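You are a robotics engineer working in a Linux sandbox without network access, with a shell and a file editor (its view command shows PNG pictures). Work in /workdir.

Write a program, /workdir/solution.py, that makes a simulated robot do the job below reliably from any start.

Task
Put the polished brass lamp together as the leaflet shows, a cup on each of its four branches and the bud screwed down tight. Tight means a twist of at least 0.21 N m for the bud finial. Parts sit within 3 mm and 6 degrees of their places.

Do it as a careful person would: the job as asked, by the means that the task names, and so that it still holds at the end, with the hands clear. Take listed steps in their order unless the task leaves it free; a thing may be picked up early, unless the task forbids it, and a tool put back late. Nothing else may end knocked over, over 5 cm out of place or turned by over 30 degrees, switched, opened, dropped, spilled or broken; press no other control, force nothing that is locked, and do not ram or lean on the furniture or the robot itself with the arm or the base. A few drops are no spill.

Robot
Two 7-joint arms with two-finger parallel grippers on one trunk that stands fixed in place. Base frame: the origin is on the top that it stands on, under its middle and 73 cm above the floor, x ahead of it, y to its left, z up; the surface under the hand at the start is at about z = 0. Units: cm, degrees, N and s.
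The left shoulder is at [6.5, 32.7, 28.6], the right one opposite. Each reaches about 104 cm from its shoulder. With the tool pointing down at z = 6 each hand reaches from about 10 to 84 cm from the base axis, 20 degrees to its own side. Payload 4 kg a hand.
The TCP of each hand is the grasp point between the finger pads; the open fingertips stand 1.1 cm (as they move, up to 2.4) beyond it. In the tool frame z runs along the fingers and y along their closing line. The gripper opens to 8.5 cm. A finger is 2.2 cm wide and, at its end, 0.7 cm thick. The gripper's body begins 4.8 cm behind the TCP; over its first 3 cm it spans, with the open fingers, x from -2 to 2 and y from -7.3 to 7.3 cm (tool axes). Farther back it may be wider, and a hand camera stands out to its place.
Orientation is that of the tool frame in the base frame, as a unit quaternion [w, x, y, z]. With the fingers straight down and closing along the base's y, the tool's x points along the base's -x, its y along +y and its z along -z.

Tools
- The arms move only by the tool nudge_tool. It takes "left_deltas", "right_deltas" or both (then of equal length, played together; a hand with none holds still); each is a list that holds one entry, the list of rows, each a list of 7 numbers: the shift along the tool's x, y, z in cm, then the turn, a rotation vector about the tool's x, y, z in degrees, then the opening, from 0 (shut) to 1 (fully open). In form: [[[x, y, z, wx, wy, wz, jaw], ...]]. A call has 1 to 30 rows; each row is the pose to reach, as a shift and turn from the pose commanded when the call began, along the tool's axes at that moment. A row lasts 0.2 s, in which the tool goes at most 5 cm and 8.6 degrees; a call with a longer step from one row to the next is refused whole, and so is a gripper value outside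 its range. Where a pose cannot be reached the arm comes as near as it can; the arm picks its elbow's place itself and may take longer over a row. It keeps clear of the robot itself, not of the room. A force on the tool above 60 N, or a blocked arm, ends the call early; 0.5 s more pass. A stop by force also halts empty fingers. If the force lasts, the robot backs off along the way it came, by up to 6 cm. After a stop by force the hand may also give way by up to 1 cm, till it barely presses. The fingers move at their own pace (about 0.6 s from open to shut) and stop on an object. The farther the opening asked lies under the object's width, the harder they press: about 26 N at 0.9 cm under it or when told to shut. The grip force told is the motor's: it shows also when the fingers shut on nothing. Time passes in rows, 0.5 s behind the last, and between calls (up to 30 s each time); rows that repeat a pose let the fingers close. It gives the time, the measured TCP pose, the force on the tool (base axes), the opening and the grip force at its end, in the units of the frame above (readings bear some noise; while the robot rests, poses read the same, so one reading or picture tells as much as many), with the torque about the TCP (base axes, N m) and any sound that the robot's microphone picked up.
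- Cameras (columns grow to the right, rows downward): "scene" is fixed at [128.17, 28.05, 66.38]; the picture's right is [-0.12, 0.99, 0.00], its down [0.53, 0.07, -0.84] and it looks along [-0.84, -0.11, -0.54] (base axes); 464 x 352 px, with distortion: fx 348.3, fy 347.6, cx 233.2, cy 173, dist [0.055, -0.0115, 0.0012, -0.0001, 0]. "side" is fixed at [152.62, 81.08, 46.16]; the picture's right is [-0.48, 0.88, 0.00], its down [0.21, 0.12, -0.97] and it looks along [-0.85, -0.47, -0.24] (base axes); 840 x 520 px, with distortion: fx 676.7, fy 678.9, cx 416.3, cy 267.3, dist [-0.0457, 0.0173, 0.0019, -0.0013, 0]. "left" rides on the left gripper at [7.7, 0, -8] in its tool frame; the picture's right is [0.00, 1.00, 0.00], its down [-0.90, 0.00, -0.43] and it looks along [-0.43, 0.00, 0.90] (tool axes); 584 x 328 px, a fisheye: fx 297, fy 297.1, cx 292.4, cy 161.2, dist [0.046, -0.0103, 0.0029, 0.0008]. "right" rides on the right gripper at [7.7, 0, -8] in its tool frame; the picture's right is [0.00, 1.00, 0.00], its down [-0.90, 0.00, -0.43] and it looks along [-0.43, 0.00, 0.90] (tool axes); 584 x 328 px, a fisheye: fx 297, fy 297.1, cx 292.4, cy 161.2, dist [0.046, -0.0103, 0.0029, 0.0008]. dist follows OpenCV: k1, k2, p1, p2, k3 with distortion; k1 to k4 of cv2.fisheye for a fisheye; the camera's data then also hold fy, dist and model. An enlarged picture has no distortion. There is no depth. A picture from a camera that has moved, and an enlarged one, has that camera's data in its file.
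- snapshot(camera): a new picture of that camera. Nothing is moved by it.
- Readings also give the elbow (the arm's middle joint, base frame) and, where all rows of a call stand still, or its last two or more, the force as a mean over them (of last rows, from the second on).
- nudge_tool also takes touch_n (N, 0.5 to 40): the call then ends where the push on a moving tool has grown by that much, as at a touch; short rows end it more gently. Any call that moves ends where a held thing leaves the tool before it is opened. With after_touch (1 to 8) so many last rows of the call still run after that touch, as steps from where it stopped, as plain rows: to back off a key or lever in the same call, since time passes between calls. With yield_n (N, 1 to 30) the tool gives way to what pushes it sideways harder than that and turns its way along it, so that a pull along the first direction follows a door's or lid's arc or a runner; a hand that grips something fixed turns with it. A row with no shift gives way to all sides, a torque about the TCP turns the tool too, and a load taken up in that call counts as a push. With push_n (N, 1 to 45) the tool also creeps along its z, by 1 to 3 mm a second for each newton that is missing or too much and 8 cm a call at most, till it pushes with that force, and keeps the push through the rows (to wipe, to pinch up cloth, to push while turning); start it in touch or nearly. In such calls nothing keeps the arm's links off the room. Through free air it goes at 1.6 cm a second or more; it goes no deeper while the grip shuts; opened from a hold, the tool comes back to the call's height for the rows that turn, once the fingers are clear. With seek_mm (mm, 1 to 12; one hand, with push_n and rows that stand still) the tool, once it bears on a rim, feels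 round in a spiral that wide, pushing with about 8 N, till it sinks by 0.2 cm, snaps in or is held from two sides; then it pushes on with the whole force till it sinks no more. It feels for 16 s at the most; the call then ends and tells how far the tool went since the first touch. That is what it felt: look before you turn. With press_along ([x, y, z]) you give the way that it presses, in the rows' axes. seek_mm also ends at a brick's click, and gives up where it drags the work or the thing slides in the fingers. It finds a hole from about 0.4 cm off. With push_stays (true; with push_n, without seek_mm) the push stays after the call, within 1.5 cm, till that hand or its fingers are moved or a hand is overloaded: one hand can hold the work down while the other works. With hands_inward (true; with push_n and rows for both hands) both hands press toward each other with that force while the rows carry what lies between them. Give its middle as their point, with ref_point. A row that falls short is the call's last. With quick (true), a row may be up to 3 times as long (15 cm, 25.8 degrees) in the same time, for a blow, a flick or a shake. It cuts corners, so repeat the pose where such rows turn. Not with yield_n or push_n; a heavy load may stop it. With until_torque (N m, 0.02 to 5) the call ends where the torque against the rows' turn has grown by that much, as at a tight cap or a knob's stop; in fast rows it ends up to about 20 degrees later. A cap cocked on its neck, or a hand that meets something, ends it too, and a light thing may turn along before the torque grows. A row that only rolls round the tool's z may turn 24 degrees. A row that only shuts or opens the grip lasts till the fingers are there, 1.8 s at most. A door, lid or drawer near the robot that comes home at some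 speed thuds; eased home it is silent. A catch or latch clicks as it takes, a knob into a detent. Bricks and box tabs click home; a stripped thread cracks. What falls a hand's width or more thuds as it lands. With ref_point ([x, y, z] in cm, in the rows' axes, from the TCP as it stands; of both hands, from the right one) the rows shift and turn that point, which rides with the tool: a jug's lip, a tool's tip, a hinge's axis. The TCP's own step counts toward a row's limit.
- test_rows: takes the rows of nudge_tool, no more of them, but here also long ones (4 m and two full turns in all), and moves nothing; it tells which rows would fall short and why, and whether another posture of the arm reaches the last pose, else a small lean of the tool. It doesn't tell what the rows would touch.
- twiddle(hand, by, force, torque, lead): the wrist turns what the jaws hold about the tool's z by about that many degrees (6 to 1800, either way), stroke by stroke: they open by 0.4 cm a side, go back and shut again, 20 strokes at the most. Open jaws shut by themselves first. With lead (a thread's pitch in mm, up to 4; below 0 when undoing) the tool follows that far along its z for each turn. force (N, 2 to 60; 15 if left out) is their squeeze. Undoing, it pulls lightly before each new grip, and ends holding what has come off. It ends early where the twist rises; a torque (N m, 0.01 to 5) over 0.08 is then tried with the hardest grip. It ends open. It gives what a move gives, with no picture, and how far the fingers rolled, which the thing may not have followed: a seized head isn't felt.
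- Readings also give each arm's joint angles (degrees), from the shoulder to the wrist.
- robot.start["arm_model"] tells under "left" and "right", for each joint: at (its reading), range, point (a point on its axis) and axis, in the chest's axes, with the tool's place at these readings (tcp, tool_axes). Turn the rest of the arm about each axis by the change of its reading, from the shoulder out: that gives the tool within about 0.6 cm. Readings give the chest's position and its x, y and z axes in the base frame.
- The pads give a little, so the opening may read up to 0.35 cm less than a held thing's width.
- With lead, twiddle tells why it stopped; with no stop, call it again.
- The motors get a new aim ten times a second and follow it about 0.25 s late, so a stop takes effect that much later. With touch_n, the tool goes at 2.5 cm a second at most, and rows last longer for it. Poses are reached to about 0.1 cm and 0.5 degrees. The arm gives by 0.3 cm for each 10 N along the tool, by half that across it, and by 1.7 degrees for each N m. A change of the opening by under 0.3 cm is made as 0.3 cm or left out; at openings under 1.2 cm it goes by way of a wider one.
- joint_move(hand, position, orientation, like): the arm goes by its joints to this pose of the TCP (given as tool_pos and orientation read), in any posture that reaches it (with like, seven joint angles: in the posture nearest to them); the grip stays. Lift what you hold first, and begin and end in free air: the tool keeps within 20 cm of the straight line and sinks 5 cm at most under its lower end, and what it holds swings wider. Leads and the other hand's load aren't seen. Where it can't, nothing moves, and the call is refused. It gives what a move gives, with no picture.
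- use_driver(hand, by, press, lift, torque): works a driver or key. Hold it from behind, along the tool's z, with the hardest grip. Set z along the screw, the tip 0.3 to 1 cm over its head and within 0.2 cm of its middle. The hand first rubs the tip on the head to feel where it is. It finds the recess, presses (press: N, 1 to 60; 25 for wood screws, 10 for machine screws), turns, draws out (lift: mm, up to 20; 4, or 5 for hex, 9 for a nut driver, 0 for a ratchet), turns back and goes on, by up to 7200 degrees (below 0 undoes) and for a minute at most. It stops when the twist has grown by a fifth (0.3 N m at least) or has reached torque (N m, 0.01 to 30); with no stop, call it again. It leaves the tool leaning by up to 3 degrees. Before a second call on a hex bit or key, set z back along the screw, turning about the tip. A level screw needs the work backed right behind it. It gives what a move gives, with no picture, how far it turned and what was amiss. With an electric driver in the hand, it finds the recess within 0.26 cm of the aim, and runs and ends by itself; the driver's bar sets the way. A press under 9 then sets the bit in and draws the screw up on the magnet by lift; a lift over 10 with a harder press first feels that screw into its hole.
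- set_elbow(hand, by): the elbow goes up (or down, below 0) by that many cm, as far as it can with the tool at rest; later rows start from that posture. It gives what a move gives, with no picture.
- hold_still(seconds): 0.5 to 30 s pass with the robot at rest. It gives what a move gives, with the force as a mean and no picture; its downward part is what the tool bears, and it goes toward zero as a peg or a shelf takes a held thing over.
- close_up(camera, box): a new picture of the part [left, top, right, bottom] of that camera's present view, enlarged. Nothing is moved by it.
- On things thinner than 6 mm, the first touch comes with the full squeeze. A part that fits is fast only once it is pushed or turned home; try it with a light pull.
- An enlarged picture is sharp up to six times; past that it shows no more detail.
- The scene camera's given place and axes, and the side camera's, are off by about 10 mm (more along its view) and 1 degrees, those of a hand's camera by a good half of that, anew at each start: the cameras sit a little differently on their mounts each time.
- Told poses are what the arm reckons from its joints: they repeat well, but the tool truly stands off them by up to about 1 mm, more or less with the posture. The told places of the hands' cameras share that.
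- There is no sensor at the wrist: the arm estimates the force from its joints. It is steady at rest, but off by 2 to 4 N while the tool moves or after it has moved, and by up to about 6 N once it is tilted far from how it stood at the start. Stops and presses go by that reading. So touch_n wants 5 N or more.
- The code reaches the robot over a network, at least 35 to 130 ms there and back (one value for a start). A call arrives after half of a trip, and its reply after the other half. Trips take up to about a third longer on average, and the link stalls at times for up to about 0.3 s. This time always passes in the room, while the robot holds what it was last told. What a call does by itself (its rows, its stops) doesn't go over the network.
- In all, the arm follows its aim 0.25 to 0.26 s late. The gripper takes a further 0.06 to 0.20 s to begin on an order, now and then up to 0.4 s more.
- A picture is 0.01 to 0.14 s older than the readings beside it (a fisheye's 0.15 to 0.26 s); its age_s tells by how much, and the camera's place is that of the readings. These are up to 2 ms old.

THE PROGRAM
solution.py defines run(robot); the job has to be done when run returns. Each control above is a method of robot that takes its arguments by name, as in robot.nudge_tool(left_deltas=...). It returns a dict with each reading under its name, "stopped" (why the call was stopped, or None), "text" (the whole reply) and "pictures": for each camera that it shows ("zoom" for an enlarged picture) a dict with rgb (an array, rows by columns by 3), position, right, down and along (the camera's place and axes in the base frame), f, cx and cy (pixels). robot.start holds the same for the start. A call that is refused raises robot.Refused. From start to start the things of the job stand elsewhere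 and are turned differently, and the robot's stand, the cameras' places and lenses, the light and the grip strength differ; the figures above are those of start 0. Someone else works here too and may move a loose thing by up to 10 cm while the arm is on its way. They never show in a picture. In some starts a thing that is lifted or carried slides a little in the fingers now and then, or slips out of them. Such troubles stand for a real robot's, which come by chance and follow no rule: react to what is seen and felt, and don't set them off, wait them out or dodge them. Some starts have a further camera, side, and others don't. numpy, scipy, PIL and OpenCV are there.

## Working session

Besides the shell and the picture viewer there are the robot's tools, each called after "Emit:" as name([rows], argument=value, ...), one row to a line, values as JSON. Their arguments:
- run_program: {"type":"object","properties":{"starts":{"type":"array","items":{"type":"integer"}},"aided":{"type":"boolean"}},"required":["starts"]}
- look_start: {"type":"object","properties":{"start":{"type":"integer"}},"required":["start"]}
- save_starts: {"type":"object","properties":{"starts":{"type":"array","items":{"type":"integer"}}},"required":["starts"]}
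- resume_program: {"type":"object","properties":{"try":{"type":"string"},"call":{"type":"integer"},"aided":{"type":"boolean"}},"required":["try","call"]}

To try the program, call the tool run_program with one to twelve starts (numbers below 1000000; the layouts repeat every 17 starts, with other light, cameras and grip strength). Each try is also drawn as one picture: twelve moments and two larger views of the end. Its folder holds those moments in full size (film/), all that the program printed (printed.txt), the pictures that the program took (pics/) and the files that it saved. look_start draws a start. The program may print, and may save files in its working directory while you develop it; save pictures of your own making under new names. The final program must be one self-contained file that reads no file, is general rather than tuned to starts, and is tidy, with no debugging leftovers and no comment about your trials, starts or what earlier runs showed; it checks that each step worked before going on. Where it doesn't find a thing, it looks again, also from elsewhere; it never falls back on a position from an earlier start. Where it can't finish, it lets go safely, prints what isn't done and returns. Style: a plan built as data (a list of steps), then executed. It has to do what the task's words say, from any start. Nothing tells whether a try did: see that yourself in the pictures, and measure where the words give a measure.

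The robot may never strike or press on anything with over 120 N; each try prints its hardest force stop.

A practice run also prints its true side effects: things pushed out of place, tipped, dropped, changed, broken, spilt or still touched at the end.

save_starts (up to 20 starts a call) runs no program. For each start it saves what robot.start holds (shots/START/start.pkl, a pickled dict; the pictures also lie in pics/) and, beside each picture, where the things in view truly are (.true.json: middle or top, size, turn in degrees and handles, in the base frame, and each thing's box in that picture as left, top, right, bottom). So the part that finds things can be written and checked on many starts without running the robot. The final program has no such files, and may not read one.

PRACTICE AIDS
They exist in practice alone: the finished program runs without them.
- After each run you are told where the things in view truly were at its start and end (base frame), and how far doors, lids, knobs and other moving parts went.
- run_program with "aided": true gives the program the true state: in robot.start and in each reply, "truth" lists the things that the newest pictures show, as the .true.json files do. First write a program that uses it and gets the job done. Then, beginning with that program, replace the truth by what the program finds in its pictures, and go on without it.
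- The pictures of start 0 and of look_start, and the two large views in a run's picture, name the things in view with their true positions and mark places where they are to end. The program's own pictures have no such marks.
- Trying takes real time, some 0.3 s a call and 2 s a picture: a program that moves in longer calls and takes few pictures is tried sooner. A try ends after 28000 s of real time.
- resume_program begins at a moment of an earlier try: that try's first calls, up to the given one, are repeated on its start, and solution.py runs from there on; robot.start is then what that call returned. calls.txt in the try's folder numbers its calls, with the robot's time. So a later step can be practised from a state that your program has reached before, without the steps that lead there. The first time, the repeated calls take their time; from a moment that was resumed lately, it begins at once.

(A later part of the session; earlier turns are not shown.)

```bash
cd /workdir; cat src/d_vision.py src/e_room.py
```

```text
# --------------------------------------------------------------------------------------------------- seeing

def ramp(x, zero, one):
    return np.clip((x - zero) / (one - zero), 0, 1)


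def tints(rgb):
    """Brightness, and the logarithms of green over red and of blue over green."""
    logs = np.log(cv2.GaussianBlur(rgb.astype(np.float32), (0, 0), 0.8) + 6)
    return np.exp(logs[..., 0]) - 6, logs[..., 1] - logs[..., 0], logs[..., 2] - logs[..., 1]


def brassy(rgb):
    """How much each pixel looks like brass: poor in blue, or a glint, or mirroring the red board."""
    red, green, blue = tints(rgb)
    glint = ramp(red, 238, 250) * ramp(green, -0.1, -0.05)
    mirror = ramp(green, -0.65, -0.85) * ramp(blue, -0.2, -0.35)
    return np.maximum(ramp(blue, -0.48, -0.66), np.maximum(glint, mirror))


def stitched(pictures, f=540, size=(1020, 780)):
    """One wide picture out of enlarged ones that were taken from the same place."""
    rgb, centre = np.zeros((*size[::-1], 3), np.uint8), np.array(size) / 2
    for p in pictures:
        scale = f / p["f"]
        warp = np.c_[np.eye(2) * scale, centre - 0.5 - (np.array([p["cx"], p["cy"]]) - 0.5) * scale]
        cv2.warpAffine(p["rgb"], warp, size, rgb, cv2.INTER_CUBIC, cv2.BORDER_TRANSPARENT)
    return dict(pictures[0], rgb=rgb, f=f, cx=centre[0], cy=centre[1])


def told_camera(picture):
    axes = np.column_stack([picture[k] for k in ("right", "down", "along")])
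    return frame(Rotation.from_matrix(axes).as_matrix(), picture["position"])


class View:
    """An undistorted picture of a hand's camera, whose pose is the told one times the correction of its mount."""

    def __init__(self, picture, hand):
        self.told, self.hand, self.width = told_camera(picture), hand, round(hand.width, 1)
        self.rgb, self.f = picture["rgb"], picture["f"]
        self.centre = np.array([picture["cx"], picture["cy"]]) - 0.5
        self.size = np.array(self.rgb.shape[1::-1])
        logs = np.log(self.rgb.astype(np.float32) + 16)
        layers = [(logs.mean(2) - 2.7) * 88, (logs[..., 1] - logs[..., 0] + 2) * 88,
                  (logs[..., 2] - logs[..., 1] + 2.3) * 88, brassy(self.rgb) * 255]
        self.levels = [cv2.GaussianBlur(np.clip(np.dstack(layers), 0, 255).astype(np.uint8), (0, 0), 0.8)]
        for _ in range(3):
            self.levels.append(cv2.pyrDown(self.levels[-1]))

    @property
    def pose(self):
        return self.told @ self.hand.mount

    @property
    def tool(self):
        return self.told @ inverse(self.hand.camera)

    @property
    def fingers(self):
        """The fingers' shape, and their pose in the camera's frame."""
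        return fingers(self.width), inverse(self.hand.camera @ self.hand.mount)

    def project(self, points):
        """Pixels of points that are given in the camera's frame."""
        return points[..., :2] / np.maximum(points[..., 2:], 1e-3) * self.f + self.centre

    def pixels(self, points):
        return self.project(apply(inverse(self.pose), points))

    def holds(self, pixels, border=0):
        return np.all((pixels >= border) & (pixels <= self.size - 1 - border), axis=-1)

    def sample(self, pixels, level=0):
        return cv2.remap(self.levels[level], (pixels / 2 ** level).astype(np.float32), None, cv2.INTER_LINEAR,
                         borderMode=cv2.BORDER_REPLICATE).astype(np.float32)


class Probe:
    """Short lines across a shape's expected edges in one view, and the picture's edges along them."""

    def __init__(self, view, shape, relative, reach, screens=()):
        eye = inverse(relative)[:3, 3]
        points, tangents, out, rim = shape.edges(eye)
        at = view.project(apply(relative, points))
        keep = view.holds(at, 4)
        for other, pose in screens:
            there = inverse(pose) @ relative
            keep[keep] = ~other.hides(apply(there, points[keep] + 0.1 * out[keep]), apply(there, eye), 0.05)
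        keep &= abs(np.sum(tangents * unit(eye - points), axis=1)) < 0.95
        self.view, self.points, self.count = view, points[keep], int(keep.sum())
        if not self.count:
            return
        at, rim = at[keep], rim[keep, None]
        along = unit(view.project(apply(relative, self.points + 0.02 * tangents[keep])) - at)
        self.across = along[:, ::-1] * (1, -1)
        outward = view.project(apply(relative, self.points + 0.02 * out[keep])) - at
        self.across *= np.where(np.sum(outward * self.across, axis=1) < 0, -1, 1)[:, None]
        self.at, self.pixel = at, np.median(apply(relative, self.points)[:, 2]) / view.f
        level = int(np.clip(np.log2(max(reach / 12, 0.022) / self.pixel + 1e-9) + 0.3, 0, 3))
        self.grain = self.pixel * 2 ** level
        half = int(reach / self.grain) + 4
        steps = np.arange(-half, half + 1.0)
        lines = at[:, None] + steps[:, None] * self.across[:, None] * 2 ** level
        left, middle, right = (view.sample(lines + s * along[:, None] * 2 ** level, level) for s in (-1.5, 0, 1.5))
        colour = (left + middle + right) / 3
        slope = np.linalg.norm(colour[:, 2:, :3] - colour[:, :-2, :3], axis=2)
        askew = np.linalg.norm(left[:, 1:-1, :3] - right[:, 1:-1, :3], axis=2)
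        before, here, after = slope[:, 1:-3], slope[:, 2:-2], slope[:, 3:-1]
        peak = (here > before) & (here >= after)
        bend = np.where(peak, before - 2 * here + after, -1)
        self.offsets = (steps[3:-3] + 0.5 * peak * (before - after) / bend) * self.grain
        strength = np.maximum(here - askew[:, 2:-2], 0) ** 2
        inside, outside = colour[:, 1:-5, 3] / 255, colour[:, 5:-1, 3] / 255
        fitting = np.where(rim, np.clip(0.6 + 0.6 * (inside - outside), 0.05, 1), 0.7)
        self.weights = peak * strength / (strength + 8 ** 2) * fitting

    def moved(self, relative):
        """How far each edge point goes along its line when the shape takes this pose."""
        return np.sum((self.view.project(apply(relative, self.points)) - self.at) * self.across, axis=1) * self.pixel

    def match(self, moved, spread):
        """For each line the likely place of its edge, and how well the picture bears it out."""
        likely = self.weights * np.exp(-0.5 * ((self.offsets - moved[:, None]) / max(spread, 0.8 * self.grain)) ** 2)
        sharp = likely ** 2
        return np.sum(sharp * self.offsets, axis=1) / (sharp.sum(1) + 1e-12), likely.max(1)


def adjust(sights, leeway, reaches):
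    """Fit unknowns x, about 0 within the leeway, so that the edges of shapes meet those in pictures.

    sights(x) lists (view, shape, its pose in the camera's frame, things that may hide it). Gives x and the
    mean support of the edges, from 0 to 1.
    """
    leeway = np.asarray(leeway, float)
    x, support = np.zeros(len(leeway)), 0.0
    for reach in reaches:
        probes = [Probe(view, shape, relative, reach, screens) for view, shape, relative, screens in sights(x)]
        used = [k for k, probe in enumerate(probes) if probe.count]
        if sum(probe.count for probe in probes) < 12:
            return x, 0.0
        varied = [sights(x + 1e-3 * e) for e in np.eye(len(x))]
        slopes = [np.column_stack([probes[k].moved(v[k][2]) / 1e-3 for v in varied]) for k in used]
        step = np.zeros(len(x))
        for spread in reach * np.array([0.6, 0.45, 0.33, 0.25, 0.2, 0.2]):
            normal, pull, supports = np.diag(leeway ** -2), -x * leeway ** -2, []
            for k, slope in zip(used, slopes):
                place, trust = probes[k].match(slope @ step, spread)
                weight = trust / (trust + 0.25) / (3 * max(spread, probes[k].grain)) ** 2
                normal, pull = normal + (slope.T * weight) @ slope, pull + slope.T @ (weight * place)
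                supports.append(trust)
            step = np.linalg.solve(normal, pull)
        x, support = x + step, np.concatenate(supports).mean()
    return x, support


COARSE, NEAR, FINE = (0.6, 0.45, 0.3, 0.2, 0.12), (0.3, 0.2, 0.12), (0.15, 0.1)
LOOSE = (1, 1, 1, 20, 20, 20)


def fit(views, shape, pose, leeway=LOOSE, reaches=COARSE, screens=(), axes=np.eye(3)):
    """The pose near this one at which the shape suits the views best, and the support for it.

    The leeway is that of shifts along the axes and of turns about them, through the shape's middle.
    """
    pivot = frame(axes, apply(pose, shape.middle))
    rest, backs = inverse(pivot) @ pose, [inverse(view.pose) for view in views]
    hiding = [[view.fingers, *((thing.shape, back @ thing.pose) for thing in screens)]
              for view, back in zip(views, backs)]

    def sights(x):
        place = pivot @ twist(x) @ rest
        return [(view, shape, back @ place, hide) for view, back, hide in zip(views, backs, hiding)]

    x, support = adjust(sights, leeway, reaches)
    return pivot @ twist(x) @ rest, support
# ----------------------------------------------------------------------------------------------------- room

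GRAZE = 0.12      # how near the fingers may come to the table or a board


def dull(kind, *sizes, **options):
    return kind(*sizes, **{"step": 1.0, "brass": False, **options})


POST = Shape(
    "post",
    dull(Lathe, [(0, 0), (5, 0), (5, 5), (3.7, 5), (3.7, 10), (0, 10)]),
    dull(block, (-11.9, -3.5, 9.7), (7.3, 3.5, 12)),
    dull(Lathe, [(0, 0), (1.6, 0), (1.6, 90), (0, 90)], shift((-0.5, 0, 11)) @ turn(-14 * Y), step=2))
ARM_BASE = Shape(
    "arm base",
    dull(Lathe, [(0, 0), (4.8, 0), (4.8, 16), (6.8, 22), (6.8, 34), (0, 36)]),
    dull(block, (-7.5, -2.8, 0), (0, 2.8, 13)))
PARTS_BOARD = Shape("parts board", dull(block, (-13, -14, 0), (13, 14, 0.8)))
BRANCH_BOARD = Shape("branch board", dull(block, (-8.5, -13, 0), (8.5, 13, 0.8)),
                     dull(block, (-5.6, -11.5, 0.8), (-1.9, 11.5, 2.6), step=0.6))
LEAFLET = Shape("leaflet", dull(Prism, [(0, 0), (19.3, 0), (15.25, 26.4)], 42))


@dataclass(eq=False)
class Thing:
    """A shape in the room, the berth that the robot gives it, and the parts that have been put on it."""
    shape: Shape
    pose: np.ndarray
    berth: float = 0.25
    riders: list = field(default_factory=list)
    sure: bool = True       # seen well enough to plan a grip on it

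    def move(self, pose):
        for rider in self.riders:
            rider.move(pose @ inverse(self.pose) @ rider.pose)
        self.pose = pose

    @property
    def middle(self):
        return apply(self.pose, self.shape.middle)

    def distance(self, points):
        return self.shape.distance(apply(inverse(self.pose), points))

    @property
    def bounds(self):
        corners = apply(self.pose, self.shape.corners)
        return corners.min(0), corners.max(0)


@dataclass
class Balls:
    """An obstacle made of spheres, as rows of x, y, z and radius."""
    rows: np.ndarray
    berth: float

    def distance(self, points):
        return np.min(cdist(points, self.rows[:, :3]) - self.rows[:, 3], axis=1)

    @property
    def bounds(self):
        return (self.rows[:, :3] - self.rows[:, 3:]).min(0), (self.rows[:, :3] + self.rows[:, 3:]).max(0)


class Scene:
    """What is known to stand on the table. Until it has been looked over, the hands stay above a high floor."""

    def __init__(self):
        self.stand = [Thing(POST, np.eye(4), 0.5), *(Thing(ARM_BASE, shift((6, y, 0)), 0.5) for y in (33, -33))]
        self.fixtures, self.lamp, self.loose = [], [], []
        self.floor, self.table = 29, None

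    def ground(self, points):
        """The height of the table, or of the board, at each point."""
        level = np.atleast_2d(points) * (1, 1, 0) + 0.4 * Z
        return 0.8 * np.any([0 * level[:, 0], *(thing.distance(level) < 0 for thing in self.fixtures
                                               if thing.shape is not LEAFLET)], axis=0)

    def rested(self, shape, pose):
        """The pose set straight, if the part all but stands upright, and down on what is under it."""
        if shape is not BRANCH and angle(pose[:3, 2], Z) < 6:
            pose = tipped(pose, Z, shape.middle)
        skin = apply(pose, shape.skin)
        gap = np.percentile(skin[:, 2] - self.ground(skin), 0.2)
        return shift(-gap * Z) @ pose if abs(gap) < 0.4 else pose

    def things(self, *without):
        return [thing for thing in self.stand + self.fixtures + self.lamp + self.loose if thing not in without]


def placed(poses, spheres):
    """Spheres that ride on each of many poses."""
    centres = spheres[:, :3] @ np.swapaxes(poses[..., :3, :3], -1, -2) + poses[..., None, :3, 3]
    return np.concatenate([centres, np.broadcast_to(spheres[:, 3:], (*centres.shape[:-1], 1))], axis=-1)


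def clearance(spheres, obstacles, floor, enough=2.0):
    """For each set of spheres, what is left of its distance to the floor or to an obstacle's berth."""
    flat = spheres.reshape(-1, 4)
    gaps = np.minimum(flat[:, 2] - flat[:, 3] - floor, enough)
    reach = flat[:, 3] + enough
    lows, highs = (flat[:, :3].T - reach).copy(), (flat[:, :3].T + reach).copy()
    for obstacle in obstacles:
        low, high = obstacle.bounds + obstacle.berth * np.array([[-1], [1]])
        near = np.flatnonzero((lows[0] < high[0]) & (highs[0] > low[0]) & (lows[1] < high[1]) & (highs[1] > low[1])
                              & (lows[2] < high[2]) & (highs[2] > low[2]))
        if len(near):
            gaps[near] = np.minimum(gaps[near], obstacle.distance(flat[near, :3]) - flat[near, 3] - obstacle.berth)
    return gaps.reshape(spheres.shape[:-1]).min(-1)


def chain(start, end, radius, count):
    return np.c_[np.linspace(start, end, count), np.full(count, radius)]


@lru_cache(maxsize=128)
def hand_spheres(width):
    """The fingers, the gripper, its camera and the wrist, in the tool's frame."""
    y, tip = width / 2, fingertip(width)
    rim = [(0, 0), (0.7, 0), (0, 0.7), (1.15, 0.65), *product((0, 1.3), (1.4, 2.1, 2.9, 3.7))]
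    knuckle = (4.5 + 0.141 * width, -5.3 - 0.36 * width)
    finger = [[(x, y + out, tip - back, 0) for x in (-1.1, -0.37, 0.37, 1.1) for out, back in rim]]
    for x in (-0.5, 0.5):
        finger += [chain((x, y + 1.5, tip - 4.8), (x, *knuckle), 1.4, 3), [(x, 1.2 + y / 2, -6.3, 1.4)]]
    finger = np.concatenate(finger)
    return np.concatenate([
        finger, finger * (1, -1, 1, 1),
        *(chain((x, -2.4, -5.9), (x, 2.4, -5.9), 1.1, 5) for x in (-1, 0, 1)),
        chain((0, 0, -10.6), (0, 0, -15), 3.9, 3), chain((0, 0, -18), (0, 0, -26), 4.7, 4), [(0, 0, -31, 5.8)],
        chain((-3.8, 0, -9), (-3.8, 0, -10.5), 1.9, 2), chain((4.5, 0, -11.5), (7.6, 0, -9.2), 2.2, 3),
        chain((5.3, -3, -14), (5.3, 3, -14), 2.3, 3)])


@lru_cache(maxsize=16)
def part_spheres(shape):
    """A thinned-out skin, for checking where a carried part passes."""
    _, first = np.unique(np.round(shape.skin / 0.7), axis=0, return_index=True)
    return np.c_[shape.skin[first], np.zeros(len(first))]
```

```bash
cd /workdir; cat src/f_arm.py src/g_hand.py
```

```text
# ----------------------------------------------------------------------------------------------------- arms

UPPER_ARM, FOREARM, WRIST = 42.07, 31.43, 30.95
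JOINT_LOW = np.array([-175, -126, -175, 2, -175, -117, -175])
JOINT_HIGH = np.array([175, 126, 175, 145, 175, 117, 175])
SWIVELS = np.array([0, 20, -20, 40, -40, 60, -60])
WORKSPACE = np.array([(-32, -82, 0), (92, 82, 100)])
HALF_TURN = np.diag([-1.0, -1, 1])


def euler(order, angles):
    matrices = Rotation.from_euler(order, angles.reshape(-1, len(order)), degrees=True).as_matrix()
    return matrices.reshape(*angles.shape[:-1], 3, 3)


def zyz(axes, sign):
    """The angles of a ball joint that turns about z, y and z; the sign is that of the middle one."""
    return np.degrees(np.stack([np.arctan2(sign * axes[..., 1, 2], sign * axes[..., 0, 2]),
                                sign * np.arccos(np.clip(axes[..., 2, 2], -1, 1)),
                                np.arctan2(sign * axes[..., 2, 1], -sign * axes[..., 2, 0])], axis=-1))


class Arm:
    """The geometry of one arm: ball joints at the shoulder and the wrist, with the elbow between them."""

    def __init__(self, side):
        self.side, self.outward = side, 1 if side == "left" else -1
        self.shoulder = np.array([6, 33 * self.outward, 28.6])
        self.signs = np.array([-1, 1, 1, 1, 1, 1, 1] if side == "left" else [1, 1, -1, 1, -1, 1, -1])

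    def forward(self, postures):
        """The elbow and the tool's pose at each posture."""
        q = postures * self.signs
        upper = euler("ZYZ", q[..., :3])
        fore = upper @ euler("Y", q[..., 3:4])
        elbows = self.shoulder + UPPER_ARM * upper[..., 2]
        tools = np.zeros((*q.shape[:-1], 4, 4))
        tools[..., :3, :3], tools[..., 3, 3] = fore @ euler("ZYZ", q[..., 4:]) @ HALF_TURN, 1
        tools[..., :3, 3] = elbows + FOREARM * fore[..., 2] + WRIST * tools[..., :3, 2]
        return elbows, tools

    def solve(self, tools):
        """Postures for each pose of the tool, by the elbow's swivel and the wrist's flip, and the strain of each."""
        reach = (tools[..., :3, 3] - WRIST * tools[..., :3, 2] - self.shoulder)[..., None, :]
        length, ahead = np.linalg.norm(reach, axis=-1, keepdims=True), unit(reach)
        along = np.minimum((UPPER_ARM ** 2 - FOREARM ** 2 + length ** 2) / (2 * length), UPPER_ARM - 1e-4)
        up, swivel = unit(Z - ahead[..., 2:] * ahead), np.radians(SWIVELS)[:, None]
        out = np.cos(swivel) * up + np.sin(swivel) * np.cross(ahead, up)
        elbows = along * ahead + np.sqrt(UPPER_ARM ** 2 - along ** 2) * out
        hinge = np.cross(out, ahead)
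        upper, fore = (np.stack([np.cross(hinge, z), hinge, z], axis=-1) for z in (unit(elbows), unit(reach - elbows)))
        first = np.concatenate([zyz(upper, np.where(upper[..., 2, 0] > 0, -1, 1)),
                                angle(elbows, reach - elbows)[..., None]], axis=-1)
        wrist = np.swapaxes(fore, -1, -2) @ tools[..., None, :3, :3] @ HALF_TURN
        q = np.concatenate([np.concatenate([first, zyz(wrist, flip)], axis=-1) for flip in (1, -1)], axis=-2)
        spare = np.minimum(q - JOINT_LOW, JOINT_HIGH - q).min(-1)
        strain = (np.tile(abs(SWIVELS), 2) / 40 + np.maximum(20 - spare, 0) / 8 + (q[..., 4] / 100) ** 2
                  + np.maximum(25 - abs(q[..., 5]), 0) / 10)
        return q * self.signs, np.where(spare > 3, strain, np.inf)

    def links(self, postures):
        """Spheres along the upper arm and the forearm."""
        elbows, tools = self.forward(postures)
        elbows, wrists = elbows[..., None, :], (tools[..., :3, 3] - WRIST * tools[..., :3, 2])[..., None, :]
        centres = np.concatenate([self.shoulder + (elbows - self.shoulder) * np.linspace(0.48, 1, 5)[:, None],
                                  elbows + (wrists - elbows) * np.linspace(0.2, 0.8, 4)[:, None]], axis=-2)
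        radii = np.broadcast_to(np.array([5.5, 5, 5, 5.5, 6.8, 5.5, 4.8, 4.6, 4.8])[:, None], (*centres.shape[:-1], 1))
        return np.concatenate([centres, radii], axis=-1)

    def link_room(self, postures, obstacles, floor):
        """The clearance of the links, also from the own wrist and gripper."""
        links, bulk = self.links(postures), placed(self.forward(postures)[1], chain(-18 * Z, 0 * Z, 7, 4))
        own = np.linalg.norm(links[..., :4, None, :3] - bulk[..., None, :, :3], axis=-1).min((-1, -2)) - 14
        return np.minimum(clearance(links, obstacles, floor + 2), own)


def hand_room(tools, spheres, obstacles, floor, enough=2.0):
    """The clearance of a hand at each pose, also from the bounds of the space that it may use."""
    points = tools[..., None, :3, 3] - np.array([[0], [WRIST]]) * tools[..., None, :3, 2]
    inside = np.minimum(points - WORKSPACE[0], WORKSPACE[1] - points)[..., :2].min((-1, -2))
    return np.minimum(clearance(placed(tools, spheres), obstacles, floor, enough), inside)


class Route:
    """Ways in joint space for an arm with what it holds, through postures in free air where need be."""
    MARGIN = 1.5

    def __init__(self, arm, spheres, obstacles, floor):
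        self.arm, self.spheres, self.obstacles, self.floor = arm, spheres, obstacles, floor

    def room(self, postures):
        return np.minimum(hand_room(self.arm.forward(postures)[1], self.spheres, self.obstacles, self.floor),
                          self.arm.link_room(postures, self.obstacles, self.floor))

    def open(self, start, end):
        """Whether the even swing between two postures is clear; near its ends it may be as tight as they are."""
        postures = np.linspace(start, end, int(abs(end - start).sum() / 5) + 3)
        room, path = self.room(postures), self.arm.forward(postures)[1][:, :3, 3]
        eased = [room[k] - 0.05 + 0.15 * np.linalg.norm(path - path[k], axis=1) for k in (0, -1)]
        return bool(np.all(room >= np.minimum(self.MARGIN, np.minimum(*eased))))

    def legs(self, start, end):
        """The swing cut into legs on which the tool keeps as near the straight line as joint_move wants it."""
        path = self.arm.forward(np.linspace(start, end, 15))[1][:, :3, 3]
        line = path[-1] - path[0]
        share = np.clip((path - path[0]) @ line / (line @ line + 1e-9), 0, 1)
        if (np.linalg.norm(path - path[0] - share[:, None] * line, axis=1).max() < 14
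                and path[:, 2].min() > min(path[0, 2], path[-1, 2]) - 3):
            return [end]
        return self.legs(start, (start + end) / 2) + self.legs((start + end) / 2, end)

    def stops(self, start, end, count):
        """Clear postures to go by: above both ends, with the arm reared up, and strewn about these."""
        rng, found = np.random.default_rng(count), []
        for posture in (start, end):
            tool = self.arm.forward(posture)[1]
            options, strain = self.arm.solve(np.array([shift(up * Z) @ tool @ shift(-back * Z)
                                                       for up, back in product((0, 6, 14, 24), (0, 8))][1:]))
            distance = abs(options - posture).sum(-1) + 10 * strain
            found += [q[d.argmin()] for q, d in zip(options, distance) if np.isfinite(d.min())]
        for base, wrist, rear in product((0, 0.5, 1), (0, 0.5, 1), (0.35, 0.7, 1)):
            found.append(start + (end - start) * np.repeat([base, wrist], (4, 3)))
            found[-1][1:4] += rear * ((-5, 0, 85) - found[-1][1:4])
        strewn = rng.choice(found, count) + rng.normal(0, (20, 12, 12, 15, 20, 20, 20), (count, 7))
        found = np.clip(np.array([*found, *strewn]), JOINT_LOW + 6, JOINT_HIGH - 6)
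        return found[self.room(found) >= self.MARGIN]

    def find(self, start, end, refused):
        """The postures after the start, or none; ways that begin by going to a refused posture are left out."""
        for count in (0, 1, 60, 200):
            nodes = np.array([start, end, *(self.stops(start, end, count) if count else [])])
            costs = np.linalg.norm(nodes[:, None] - nodes, axis=-1) + 25
            checked = set()
            for _ in range(400):
                total, before = dijkstra(costs, indices=0, return_predecessors=True)
                if np.isinf(total[1]):
                    break
                way = [1]
                while way[0]:
                    way.insert(0, before[way[0]])
                for a, b in zip(way, way[1:]):
                    barred = a == 0 and any(abs(self.legs(start, nodes[b])[0] - q).max() < 5 for q in refused)
                    if barred or (a, b) not in checked and not self.open(nodes[a], nodes[b]):
                        costs[a, b] = costs[b, a] = np.inf
                        break
                    checked.add((a, b))
                else:
                    return [leg for a, b in zip(way, way[1:]) for leg in self.legs(nodes[a], nodes[b])]
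        return []


# ---------------------------------------------------------------------------------------------------- hands

OPEN = 8.53


def facing(direction, top):
    """Axes whose z runs along the direction and whose x leans toward top."""
    z = unit(direction)
    y = unit(np.cross(z, top))
    return frame(np.column_stack([np.cross(y, z), y, z]))


def bearing(azimuth, slant):
    """The unit vector that leans from straight up by the slant."""
    return (turn(azimuth * Z) @ turn(slant * Y))[:3, 2]


class Hand:
    """One arm with its gripper and camera."""

    def __init__(self, robot, side, scene):
        self.robot, self.side, self.scene, self.arm, self.other = robot, side, scene, Arm(side), None
        self.read(robot.start)
        self.lens = robot.start["pictures"][side]
        self.camera, self.mount = inverse(self.pose) @ told_camera(self.lens), np.eye(4)
        self.aim, self.opening, self.settled = self.pose, OPEN, True
        self.held, self.hold, self.grip = None, None, None      # the thing in the fingers, its pose in them, and how
        self.home = self.arm.solve(shift((24, 54 * self.arm.outward, 46)) @ facing(-Z, X))
        self.home = self.home[0][self.home[1].argmin()]

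    def read(self, reply):
        w, *xyz = reply[f"{self.side}_orientation"]
        self.pose = frame(Rotation.from_quat([*xyz, w]).as_matrix(), reply[f"{self.side}_tool_pos"])
        self.posture = np.array(reply[f"{self.side}_joint angles"], float)
        self.width, self.force = reply[f"{self.side}_grip_width"], np.array(reply[f"{self.side}_wrist_force"], float)

    def note(self, reply, aim):
        """Take in the reply to a move. Where the tool did not get to its aim, it goes on from where it is."""
        self.read(reply)
        distance, degrees = apart(aim, self.pose)
        self.aim = self.pose if reply["stopped"] or distance > 0.25 or degrees > 1 else aim
        self.settled = False
        if self.held:
            self.held.pose = self.pose @ self.hold
        return reply

    # Moving

    def glide(self, poses, **options):
        """Lead the tool through the poses, a row each. Tells whether it got through."""
        for k in range(0, len(poses), 30):
            back, rows = inverse(self.aim), poses[k:k + 30]
            deltas = [[*untwist(back @ pose).tolist(), float(np.clip(self.opening / OPEN, 0, 1))] for pose in rows]
            reply = self.note(self.robot.nudge_tool(**{f"{self.side}_deltas": [deltas]}, **options), rows[-1])
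            if reply["stopped"] or not close(self.pose, rows[-1], 1, 4):
                return False
        return True

    def slide(self, goal, step=2.5, **options):
        return self.glide(between(self.aim, goal, step, 3 * step), **options)

    def settle(self, goal, within=0.04):
        """Work off what the joints' friction leaves of a short move."""
        for _ in range(3):
            if close(self.pose, goal, within, 0.3):
                return
            self.slide(self.aim @ inverse(self.pose) @ goal)

    def set_fingers(self, opening):
        self.opening = opening
        self.glide([self.aim] * 2)

    def spheres(self):
        """The hand with what it holds, in the tool's frame."""
        own = hand_spheres(round(self.width, 1))
        return np.concatenate([own, placed(self.hold, part_spheres(self.held.shape))]) if self.held else own

    def body(self, berth=3.0):
        """The whole arm, as an obstacle to the other one."""
        return Balls(np.concatenate([placed(self.pose, self.spheres()), self.arm.links(self.posture)]), berth)

    def obstacles(self):
        return [*self.scene.things(self.held, self.other.held), self.other.body()]

    def postures(self, tools, obstacles=None, margin=Route.MARGIN):
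        """For each pose of the tool the best clear posture, and its cost (infinite where there is none)."""
        obstacles = self.obstacles() if obstacles is None else obstacles
        options, strain = self.arm.solve(tools)
        strain[hand_room(tools, self.spheres(), obstacles, self.scene.floor) < margin] = np.inf
        fair = np.isfinite(strain)
        strain[fair] += np.where(self.arm.link_room(options[fair], obstacles, self.scene.floor) < margin, np.inf, 0)
        costs = strain + abs(options - self.posture).max(-1) / 150
        return options[np.arange(len(tools)), costs.argmin(1)], costs.min(1)

    def travel(self, posture):
        """Swing the arm to a posture, clear of all that is known. Tells whether there was a way."""
        refused = []
        while len(refused) < 5:
            stops = Route(self.arm, self.spheres(), self.obstacles(), self.scene.floor).find(self.posture, posture, refused)
            for stop in stops:
                tool = self.arm.forward(stop)[1]
                x, y, z, w = Rotation.from_matrix(tool[:3, :3]).as_quat().tolist()
                try:
                    reply = self.robot.joint_move(hand=self.side, position=tool[:3, 3].tolist(),
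                                                  orientation=[w, x, y, z], like=stop.tolist())
                except self.robot.Refused:
                    refused.append(stop)
                    break
                if self.note(reply, tool)["stopped"]:
                    raise Trouble(f"the {self.side} arm was stopped on its way: {reply['stopped']}")
            else:
                return bool(stops)
        return False

    def visit(self, tools, extra=0):
        """Go to the most convenient of these poses, each at an extra cost. Tells whether there was a way."""
        postures, costs = self.postures(np.array(tools))
        costs += extra
        for _ in range(4):
            best = costs.argmin()
            if np.isinf(costs[best]):
                break
            if self.travel(postures[best]):
                return True
            costs[abs(postures - postures[best]).max(1) < 30] = np.inf
        return False

    def parked(self):
        """The arm at its home, as an obstacle to the other one."""
        tool = self.arm.forward(self.home)[1]
        return Balls(np.concatenate([placed(tool, hand_spheres(OPEN)), self.arm.links(self.home)]), 3.0)

    def park(self):
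        """Get out of the other arm's way."""
        if abs(self.posture - self.home).max() > 12 and not self.travel(self.home):
            raise Trouble(f"the {self.side} arm has no way home")

    # Looking

    def looking(self, target, direction, distance, top):
        """The tool's pose at which the camera, off from the target in this direction, looks at it."""
        eye = shift(target + distance * unit(direction)) @ facing(-np.asarray(direction, float), top) @ turn(90 * Z)
        return eye @ inverse(self.camera @ self.mount)

    def zoom(self, box):
        if not self.settled:
            self.read(self.robot.hold_still(seconds=0.5))
            self.settled = True
        return self.robot.close_up(camera=self.side, box=[int(v) for v in box])["pictures"]["zoom"]

    def look(self, target, size):
        """An enlarged view of so many cm around a point."""
        ray, lens = apply(inverse(self.pose @ self.camera @ self.mount), target), self.lens
        off = np.radians(angle(ray, Z))
        middle = (lens["cx"], lens["cy"]) + unit(ray[:2]) * lens["f"] * off * np.polyval(
            [*lens["dist"][::-1], 1], off ** 2)
        half, frame_size = max(lens["f"] * size / 2 / np.linalg.norm(ray), 30), np.array(lens["rgb"].shape[1::-1])
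        middle = np.clip(middle, 0, frame_size)
        return View(self.zoom([*np.maximum(middle - half, 0), *np.minimum(middle + half, frame_size)]), self)

    def panorama(self):
        height, width = self.lens["rgb"].shape[:2]
        columns = (0.09 * width, 0.52 * width), (0.48 * width, 0.91 * width)
        rows = (0, 0.6 * height), (0.4 * height, height)
        return View(stitched([self.zoom((left, top, right, bottom))
                              for top, bottom in rows[::-1] for left, right in columns]), self)
```

```bash
cd /workdir; cat src/h_find.py src/i_survey.py
```

```text
# -------------------------------------------------------------------------------------------------- finding

FLAT = (2, 2, 0.02, 0.1, 0.1, 8)     # the leeway of a thing that stands on the table
WIDE = (2.5, 1.6, 1, 0.6, 0.35)


def chart(view, layer, height, low, size, cell):
    """A layer of a view as it would lie on a level plane; columns run along x and rows along y."""
    plane = np.array([(cell, 0, low[0]), (0, cell, low[1]), (0, 0, height), (0, 0, 1)])
    lens = np.array([(view.f, 0, view.centre[0]), (0, view.f, view.centre[1]), (0, 0, 1)])
    return cv2.warpPerspective(layer, lens @ (inverse(view.pose) @ plane)[:3], tuple(map(int, size)),
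                               flags=cv2.WARP_INVERSE_MAP | cv2.INTER_LINEAR)


class Plan:
    """The table from above: how often the views show wood, red, white or brass at each spot."""
    CELL = 0.5

    def __init__(self, views):
        size, self.votes = (WORKSPACE[1] - WORKSPACE[0])[:2] / self.CELL, 0
        for view in views:
            red, green, blue = tints(view.rgb)
            white = (abs(green) < 0.12) & (abs(blue) < 0.15) & (red > 150)
            layers = [(abs(green + 0.33) < 0.14) & (abs(blue + 0.3) < 0.14) & (red > 45),
                      (blue - green > 0.45) & (red > 50), white, (blue < -0.55) & (red > 45)]
            self.votes += chart(view, np.dstack(layers).astype(np.float32), 0.8, WORKSPACE[0], size, self.CELL)

    def places(self, shape, worth, yaws, depth=np.inf):
        """Likely poses, the best first, of a footprint whose colours have this worth, and the opposite around it."""
        values = np.float32(self.votes @ worth / (self.votes @ np.abs(worth) + 0.5))
        steps = np.arange(-60, 61) * self.CELL
        grid, found = np.dstack([*np.meshgrid(steps, steps), np.full((121, 121), 0.15)]), []
        for yaw in yaws:
            points = apply(turn(-yaw * Z), grid)
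            distance = shape.distance(points)
            inside, around = ((low < distance) & (distance <= high) & (points[..., 0] < depth)
                              for low, high in ((-np.inf, 0.05), (0.5, 3)))
            scores = cv2.filter2D(values, -1, np.float32(inside / inside.sum() - around / around.sum()),
                                  borderType=cv2.BORDER_CONSTANT)
            _, score, _, cell = cv2.minMaxLoc(scores)
            found.append((score, shift(WORKSPACE[0] + np.r_[cell, 0] * self.CELL) @ turn(yaw * Z)))
        return [pose for score, pose in sorted(found, key=lambda entry: -entry[0]) if score > 0.6]

    def table(self):
        """The outline of the table, as far as it was seen."""
        wood = cv2.morphologyEx(np.uint8(self.votes[..., 0] > 0.5), cv2.MORPH_OPEN, np.ones((9, 9), np.uint8))
        largest = max(cv2.findContours(wood, cv2.RETR_EXTERNAL, cv2.CHAIN_APPROX_SIMPLE)[0], key=cv2.contourArea)
        return Outline(cv2.convexHull(largest)[:, 0] * self.CELL + WORKSPACE[0, :2])

    def clear(self, thing):
        """Count what a thing covers as bare table."""
        y, x = np.indices(self.votes.shape[:2]) * self.CELL
        self.votes[thing.distance(WORKSPACE[0] + np.dstack([x, y, 0 * x + 0.15])) < 1] = (1, 0, 0, 0)


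def seeing(views, thing):
    return [view for view in views if view.holds(view.pixels(thing.middle), -thing.shape.radius * 5)]


def find_fixtures(views, screens):
    """The foot, the leaflet and the boards, as far as the views show them, and the table's outline."""
    plan, found = Plan(views), []
    for shape, worth, yaws, depth in ((FOOT, (-1, -1, 0, 1), [0], np.inf), (LEAFLET, (-1, -1, 1, 0), range(0, 360, 4), 6),
                                      (PARTS_BOARD, (-1, 1, 0, 0), range(0, 180, 4), np.inf),
                                      (BRANCH_BOARD, (-1, 1, 0, 0), range(0, 360, 4), np.inf)):
        fits = [fit(seeing(views, Thing(shape, pose)), shape, pose, FLAT, WIDE, screens + found)
                for pose in plan.places(shape, np.array(worth), yaws, depth)[:4]]
        if fits:
            found.append(Thing(shape, max(fits, key=lambda entry: entry[1])[0]))
            plan.clear(found[-1])
    return found, plan.table()


@lru_cache
def resting(shape):
    """The ways in which a part may rest, the steady ones first, as lists of poses that differ in their yaw alone."""
    if shape is BRANCH:
        ways = [turn(90 * X), turn(-90 * X), turn(11.3 * Y), turn(65 * X), turn(-65 * X), turn(180 * X)]
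    else:
        ways = [turn(tilt * Y) for tilt in (0, LYING[shape], 180)]
    ways = [shift(-apply(way, shape.middle) * (1, 1, 0) - apply(way, shape.skin)[:, 2].min() * Z) @ way for way in ways]
    if shape is BRANCH:
        ways.append(shift((-shape.middle[0], 0, 1.8)))      # in its holder
    return [[turn(yaw * Z) @ way for yaw in range(0, 360 if shape is BRANCH or abs(way[2, 2]) < 0.99
                                                  else 90 if shape is HUB else 1, 15)] for way in ways]


class Sighting:
    """One view as it would lie just above the table: 1 where it shows brass, -1 for bare ground, else 0."""
    CELL, HEIGHT = 0.2, 1.5

    def __init__(self, view, low, size, screens):
        red, green, blue = tints(view.rgb)
        brass = brassy(view.rgb)
        values = np.float32(brass * np.where(blue < -0.2, 1, 0.5) - (1 - brass) * ((green < -0.17) & (red > 25)))
        shape, relative = view.fingers
        for shape, relative in [(shape, relative), *((t.shape, inverse(view.pose) @ t.pose) for t in screens)]:
            for piece in shape.pieces[shape in (PARTS_BOARD, BRANCH_BOARD):]:
                points = apply(relative, piece.skin)
                if np.any(points[:, 2] > 3):
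                    hull = cv2.convexHull(np.int32(view.project(points[points[:, 2] > 3])))
                    cv2.fillConvexPoly(values, hull, 0)
                    cv2.polylines(values, [hull], True, 0, 7)
        self.view, self.eye, self.low = view, view.pose[:3, 3], low
        self.values = chart(view, values, self.HEIGHT, low, size, self.CELL)

    def cells(self, points):
        flat = points + (points - self.eye) * (points[..., 2:] - self.HEIGHT) / (self.eye[2] - points[..., 2:])
        return np.rint((flat[..., :2] - self.low) / self.CELL).astype(int)

    def stencil(self, shape, pose):
        """The cells that a part covers, and the corner at which this patch begins."""
        cells = self.cells(apply(pose, shape.skin))
        corner = cells.min(0) - 2
        patch = np.zeros((cells.max(0) - corner + 3)[::-1], np.uint8)
        patch[cells[:, 1] - corner[1], cells[:, 0] - corner[0]] = 1
        return cv2.morphologyEx(patch, cv2.MORPH_CLOSE, np.ones((2, 2), np.uint8)), corner

    def window(self, corner, size):
        return cv2.warpAffine(self.values, np.c_[np.eye(2), -corner], tuple(map(int, size)), flags=cv2.INTER_NEAREST)

    def gains(self, shape, pose, span):
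        """The brass less the bare ground that a part would cover, in square cm, for shifts of so many cells."""
        patch, corner = self.stencil(shape, pose)
        window = self.window(corner - span, np.add(patch.shape[::-1], 2 * span))
        return cv2.matchTemplate(window, np.float32(patch), cv2.TM_CCORR) * self.CELL ** 2

    def erase(self, shape, pose):
        patch, corner = self.stencil(shape, pose)
        mask = cv2.warpAffine(cv2.dilate(patch, np.ones((4, 4), np.uint8)), np.c_[np.eye(2), corner],
                              self.values.shape[::-1], flags=cv2.INTER_NEAREST)
        self.values[mask > 0] = 0


def explain(sightings, spot, shapes, screens):
    """For each kind of part that might be the brass at this spot: its score, its pose and its edges' support."""
    guesses = []
    for shape in shapes:
        span = int(shape.radius / Sighting.CELL)
        for way in resting(shape):
            tried = []
            for pose in way:
                pose = shift(spot) @ pose
                _, gain, _, cell = cv2.minMaxLoc(sum(sighting.gains(shape, pose, span) for sighting in sightings))
                tried.append((gain, shape, shift(np.r_[np.subtract(cell, span), 0] * Sighting.CELL) @ pose))
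            tried.sort(key=lambda entry: -entry[0])
            guesses += [tried[0], *[entry for entry in tried if angle(entry[2][:3, 0], tried[0][2][:3, 0]) > 50][:1]]
    guesses.sort(key=lambda entry: -entry[0])
    best, found = guesses[0][0], {}
    for gain, shape, pose in guesses[:14]:
        if gain > max(0.6 * best, 1):
            pose, support = fit([s.view for s in sightings], shape, pose, (0.6, 0.6, 0.4, 12, 12, 12), COARSE, screens)
            score = sum(s.gains(shape, pose, 0)[0, 0] for s in sightings) / best + 2 * support
            score -= 0.35 * (pose[2, 2] < -0.9)     # a part seldom stands on its head
            if score > found.get(shape, [0])[0]:
                found[shape] = score, pose, support
    return found


def find_parts(views, scene, wanted, screens, middle=WORKSPACE.mean(0), size=np.ptp(WORKSPACE, axis=0)):
    """Those of the wanted parts that the views show in a region, behind or beside the screens."""
    cell, found = Sighting.CELL, []
    low, size = middle[:2] - size[:2] / 2, (size[:2] / cell).astype(int)
    sightings = [Sighting(view, low, size, screens) for view in views]
    y, x = np.indices(size[::-1]) * cell + low[::-1, None, None]
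    steep = [np.hypot(x - s.eye[0], y - s.eye[1]) < 1.4 * s.eye[2] for s in sightings]
    untried = scene.table.distance(x, y) < 0
    for _ in range(2 * len(wanted) + 8):
        brass = untried * cv2.GaussianBlur(sum(near * ramp(cv2.blur(s.values, (2, 2)), 0.3, 1)
                                               for s, near in zip(sightings, steep)), (0, 0), 0.5 / cell)
        _, strength, _, (i, j) = cv2.minMaxLoc(brass)
        if strength < 0.3:
            break
        spot = np.array([x[j, i], y[j, i], 0])
        spot[2] = scene.ground(spot)[0]
        worth = [near[j, i] * abs(s.window(np.array([i, j]) - 15, (30, 30))).mean() / np.linalg.norm(s.eye - spot)
                 for s, near in zip(sightings, steep)]
        best = [sightings[k] for k in np.argsort(worth)[::-1][:4] if worth[k] > 0.2 * max(worth)]
        kinds = explain(best, spot, dict.fromkeys(wanted), screens) if best else {}
        kinds = {shape: entry for shape, entry in kinds.items() if entry[2] > 0.22}
        untried &= np.hypot(x - spot[0], y - spot[1]) > 1.2
        if kinds:
            found.append({shape: (score * min(strength, 1.2), pose, len(best) > 1 and support > 0.35)
                          for shape, (score, pose, support) in kinds.items()})
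            shape = max(kinds, key=lambda kind: kinds[kind][0])
            for sighting in sightings:
                sighting.erase(shape, kinds[shape][1])
    scores = np.array([[kinds.get(shape, [0])[0] for shape in wanted] for kinds in found]).reshape(-1, len(wanted))
    chosen = [(wanted[k], *found[n][wanted[k]]) for n, k in zip(*linear_sum_assignment(scores, maximize=True))
              if scores[n, k] > 0]
    return [Thing(shape, scene.rested(shape, pose), sure=plain and pose[2, 2] > 0.95) for shape, _, pose, plain in chosen]
# --------------------------------------------------------------------------------------------------- survey

# Where the left camera stands and what it looks at; the right one does the same in the mirror.
STATIONS = [((52, 28, 55), (58, 30, 0)), ((32, 32, 55), (24, 32, 0)), ((30, 14, 55), (-4, 14, 0))]
FURTHER = [((45, 0, 55), (50, -5, 0)), ((40, 55, 55), (45, 60, 0)), ((25, 58, 55), (0, 55, 0)),
           ((62, 10, 50), (30, 10, 0)), ((65, 35, 55), (80, 35, 0))]


def look_over(hand, stations):
    """Wide views from those of the stations that the hand can reach."""
    views = []
    hand.other.park()
    for eye, target in np.multiply(stations, (1, hand.arm.outward, 1)):
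        if hand.visit([hand.looking(target, eye - target, np.linalg.norm(eye - target), X)]):
            views.append(hand.panorama())
    return views


def viewpoints(hand, target, distance, slants):
    """Poses of the tool from which its camera has a free view of the target."""
    tools = np.array([hand.looking(target, bearing(azimuth, slant), distance, bearing(azimuth + roll, 90) + 0.1 * Z)
                      for azimuth, slant, roll in product(range(0, 360, 20), slants, (90, 135, 180, 225, 270))])
    eyes = (tools @ hand.camera)[:, :3, 3]
    sight = np.concatenate([np.linspace(eyes, target, 16, axis=1)[:, :11], np.full((len(tools), 11, 1), 2)], axis=-1)
    return tools[clearance(sight, hand.scene.things(), -np.inf) > 0]


def look_around(hand, target, count, slants=(25, 45)):
    """Views of a place from sides and with rolls that differ as much as the arm allows."""
    hand.other.park()
    tools, views = viewpoints(hand, target, 31, slants), []
    rays, likeness = target - (tools @ hand.camera)[:, :3, 3], np.zeros(len(tools))
    while len(views) < count and hand.visit(tools, likeness):
        views.append(hand.look(target, 30))
        likeness += 6 * ramp(angle(rays, target - views[-1].pose[:3, 3]), 45, 15)
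        if count > 2:
            likeness += 4 * ramp(angle(tools[:, :3, 0], hand.pose[:3, 0]), 70, 0)
    return views


def calibrate(views, foot, hands):
    """Correct the cameras' mounts and the foot's place till all views agree, and show the pads where they are."""
    def refine(reaches, showing_pads):
        def corrected(x):
            return {hand: hand.mount @ twist(step) for hand, step in zip(hands, x.reshape(3, 6))}, foot.pose @ twist(x[12:])

        def sights(x):
            mounts, pose = corrected(x)
            return ([(view, FOOT, inverse(view.told @ mounts[view.hand]) @ pose, [view.fingers]) for view in showing_foot]
                    + [(view, PADS, inverse(view.hand.camera @ mounts[view.hand]), []) for view in showing_pads])

        x, support = adjust(sights, [0.6, 0.6, 0.6, 1, 1, 1] * 2 + [*FLAT], reaches)
        mounts, foot.pose = corrected(x)
        for hand in hands:
            hand.mount = mounts[hand]
        return support

    showing_foot = seeing(views, foot)
    refine((1.6, 1, 0.6, 0.45, 0.3), [])
    for hand in hands:
        own, tool = [view for view in views if view.hand is hand], inverse(hand.camera @ hand.mount)
        fits = [(start, *adjust(lambda x: [(view, PADS, shift(start + x) @ tool, []) for view in own], [0.4] * 3, NEAR))
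                for start in 0.25 * np.array([0 * X, X, -X, Y, -Y])]
        start, x, _ = max(fits, key=lambda entry: entry[2])
        hand.mount = hand.mount @ shift(-start - x)
    return refine((0.45, 0.3, *NEAR), views * 5)


def review(hands, point):
    """Look closely at the loose parts around a point and find them anew. Tells whether they were all there."""
    scene, target = hands[0].scene, point * (1, 1, 0) + 2 * Z
    near = [part for part in scene.loose if np.linalg.norm(part.middle - target) < 11]

    def awkwardness(hand):
        costs = hand.postures(viewpoints(hand, target, 31, (20, 35)), [*scene.things(), hand.other.parked()])[1]
        return np.minimum(np.sort(costs)[:30], 9).mean() - (abs(hand.posture - hand.home).max() > 12)

    views = look_around(min(hands, key=awkwardness), target, 2, (20, 35))
    found = find_parts(views, scene, [part.shape for part in near], scene.things(*near), target, np.full(2, 32))
    if len(found) < len(near) or len(views) < 2:
        return False
    for part in found:
        part.sure = part.sure or np.linalg.norm(part.middle - target) < 9
    scene.loose = [part for part in scene.loose if part not in near] + found
    return True


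def get_bearings(hands):
    """Find the table, the things that stay where they are, and how the cameras sit. Gives the views."""
    scene, views = hands[0].scene, []
    for hand in hands:
        hand.slide(shift(max(36 - hand.pose[2, 3], 0) * Z) @ hand.aim, 4)
    for stations in (STATIONS, FURTHER):
        views += [view for hand in hands for view in look_over(hand, stations)]
        found, scene.table = find_fixtures(views, scene.stand)
        if len(found) == 4:
            break
    else:
        raise Trouble("the foot, the leaflet and the boards were not all found")
    scene.lamp, scene.fixtures, scene.floor = found[:1], found[1:], 9
    for thing in found:
        thing.berth = 2
    closer = [view for hand in hands[::-1] for view in look_around(hand, apply(found[0].pose, 7 * Z), 4)]
    calibrate(views + closer, found[0], hands)
    for thing, berth in zip(found, (0.25, 0.25, GRAZE, GRAZE)):
        thing.berth = berth
    for thing in scene.fixtures:
        thing.pose = fit(seeing(views, thing), thing.shape, thing.pose, FLAT, WIDE[1:] + NEAR[1:2], scene.things(thing))[0]
    return views + closer


def find_loose(hands, wanted, views=()):
    """Find the parts that are still wanted, looking from further places if some are missing."""
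    scene, views = hands[0].scene, list(views)
    scene.floor = 9
    for stations in ([] if views else STATIONS, FURTHER):
        views += [view for hand in hands for view in look_over(hand, stations)]
        scene.loose = find_parts(views, scene, wanted, scene.things(*scene.loose))
        if len(scene.loose) == len(wanted):
            break
    scene.floor = GRAZE
```

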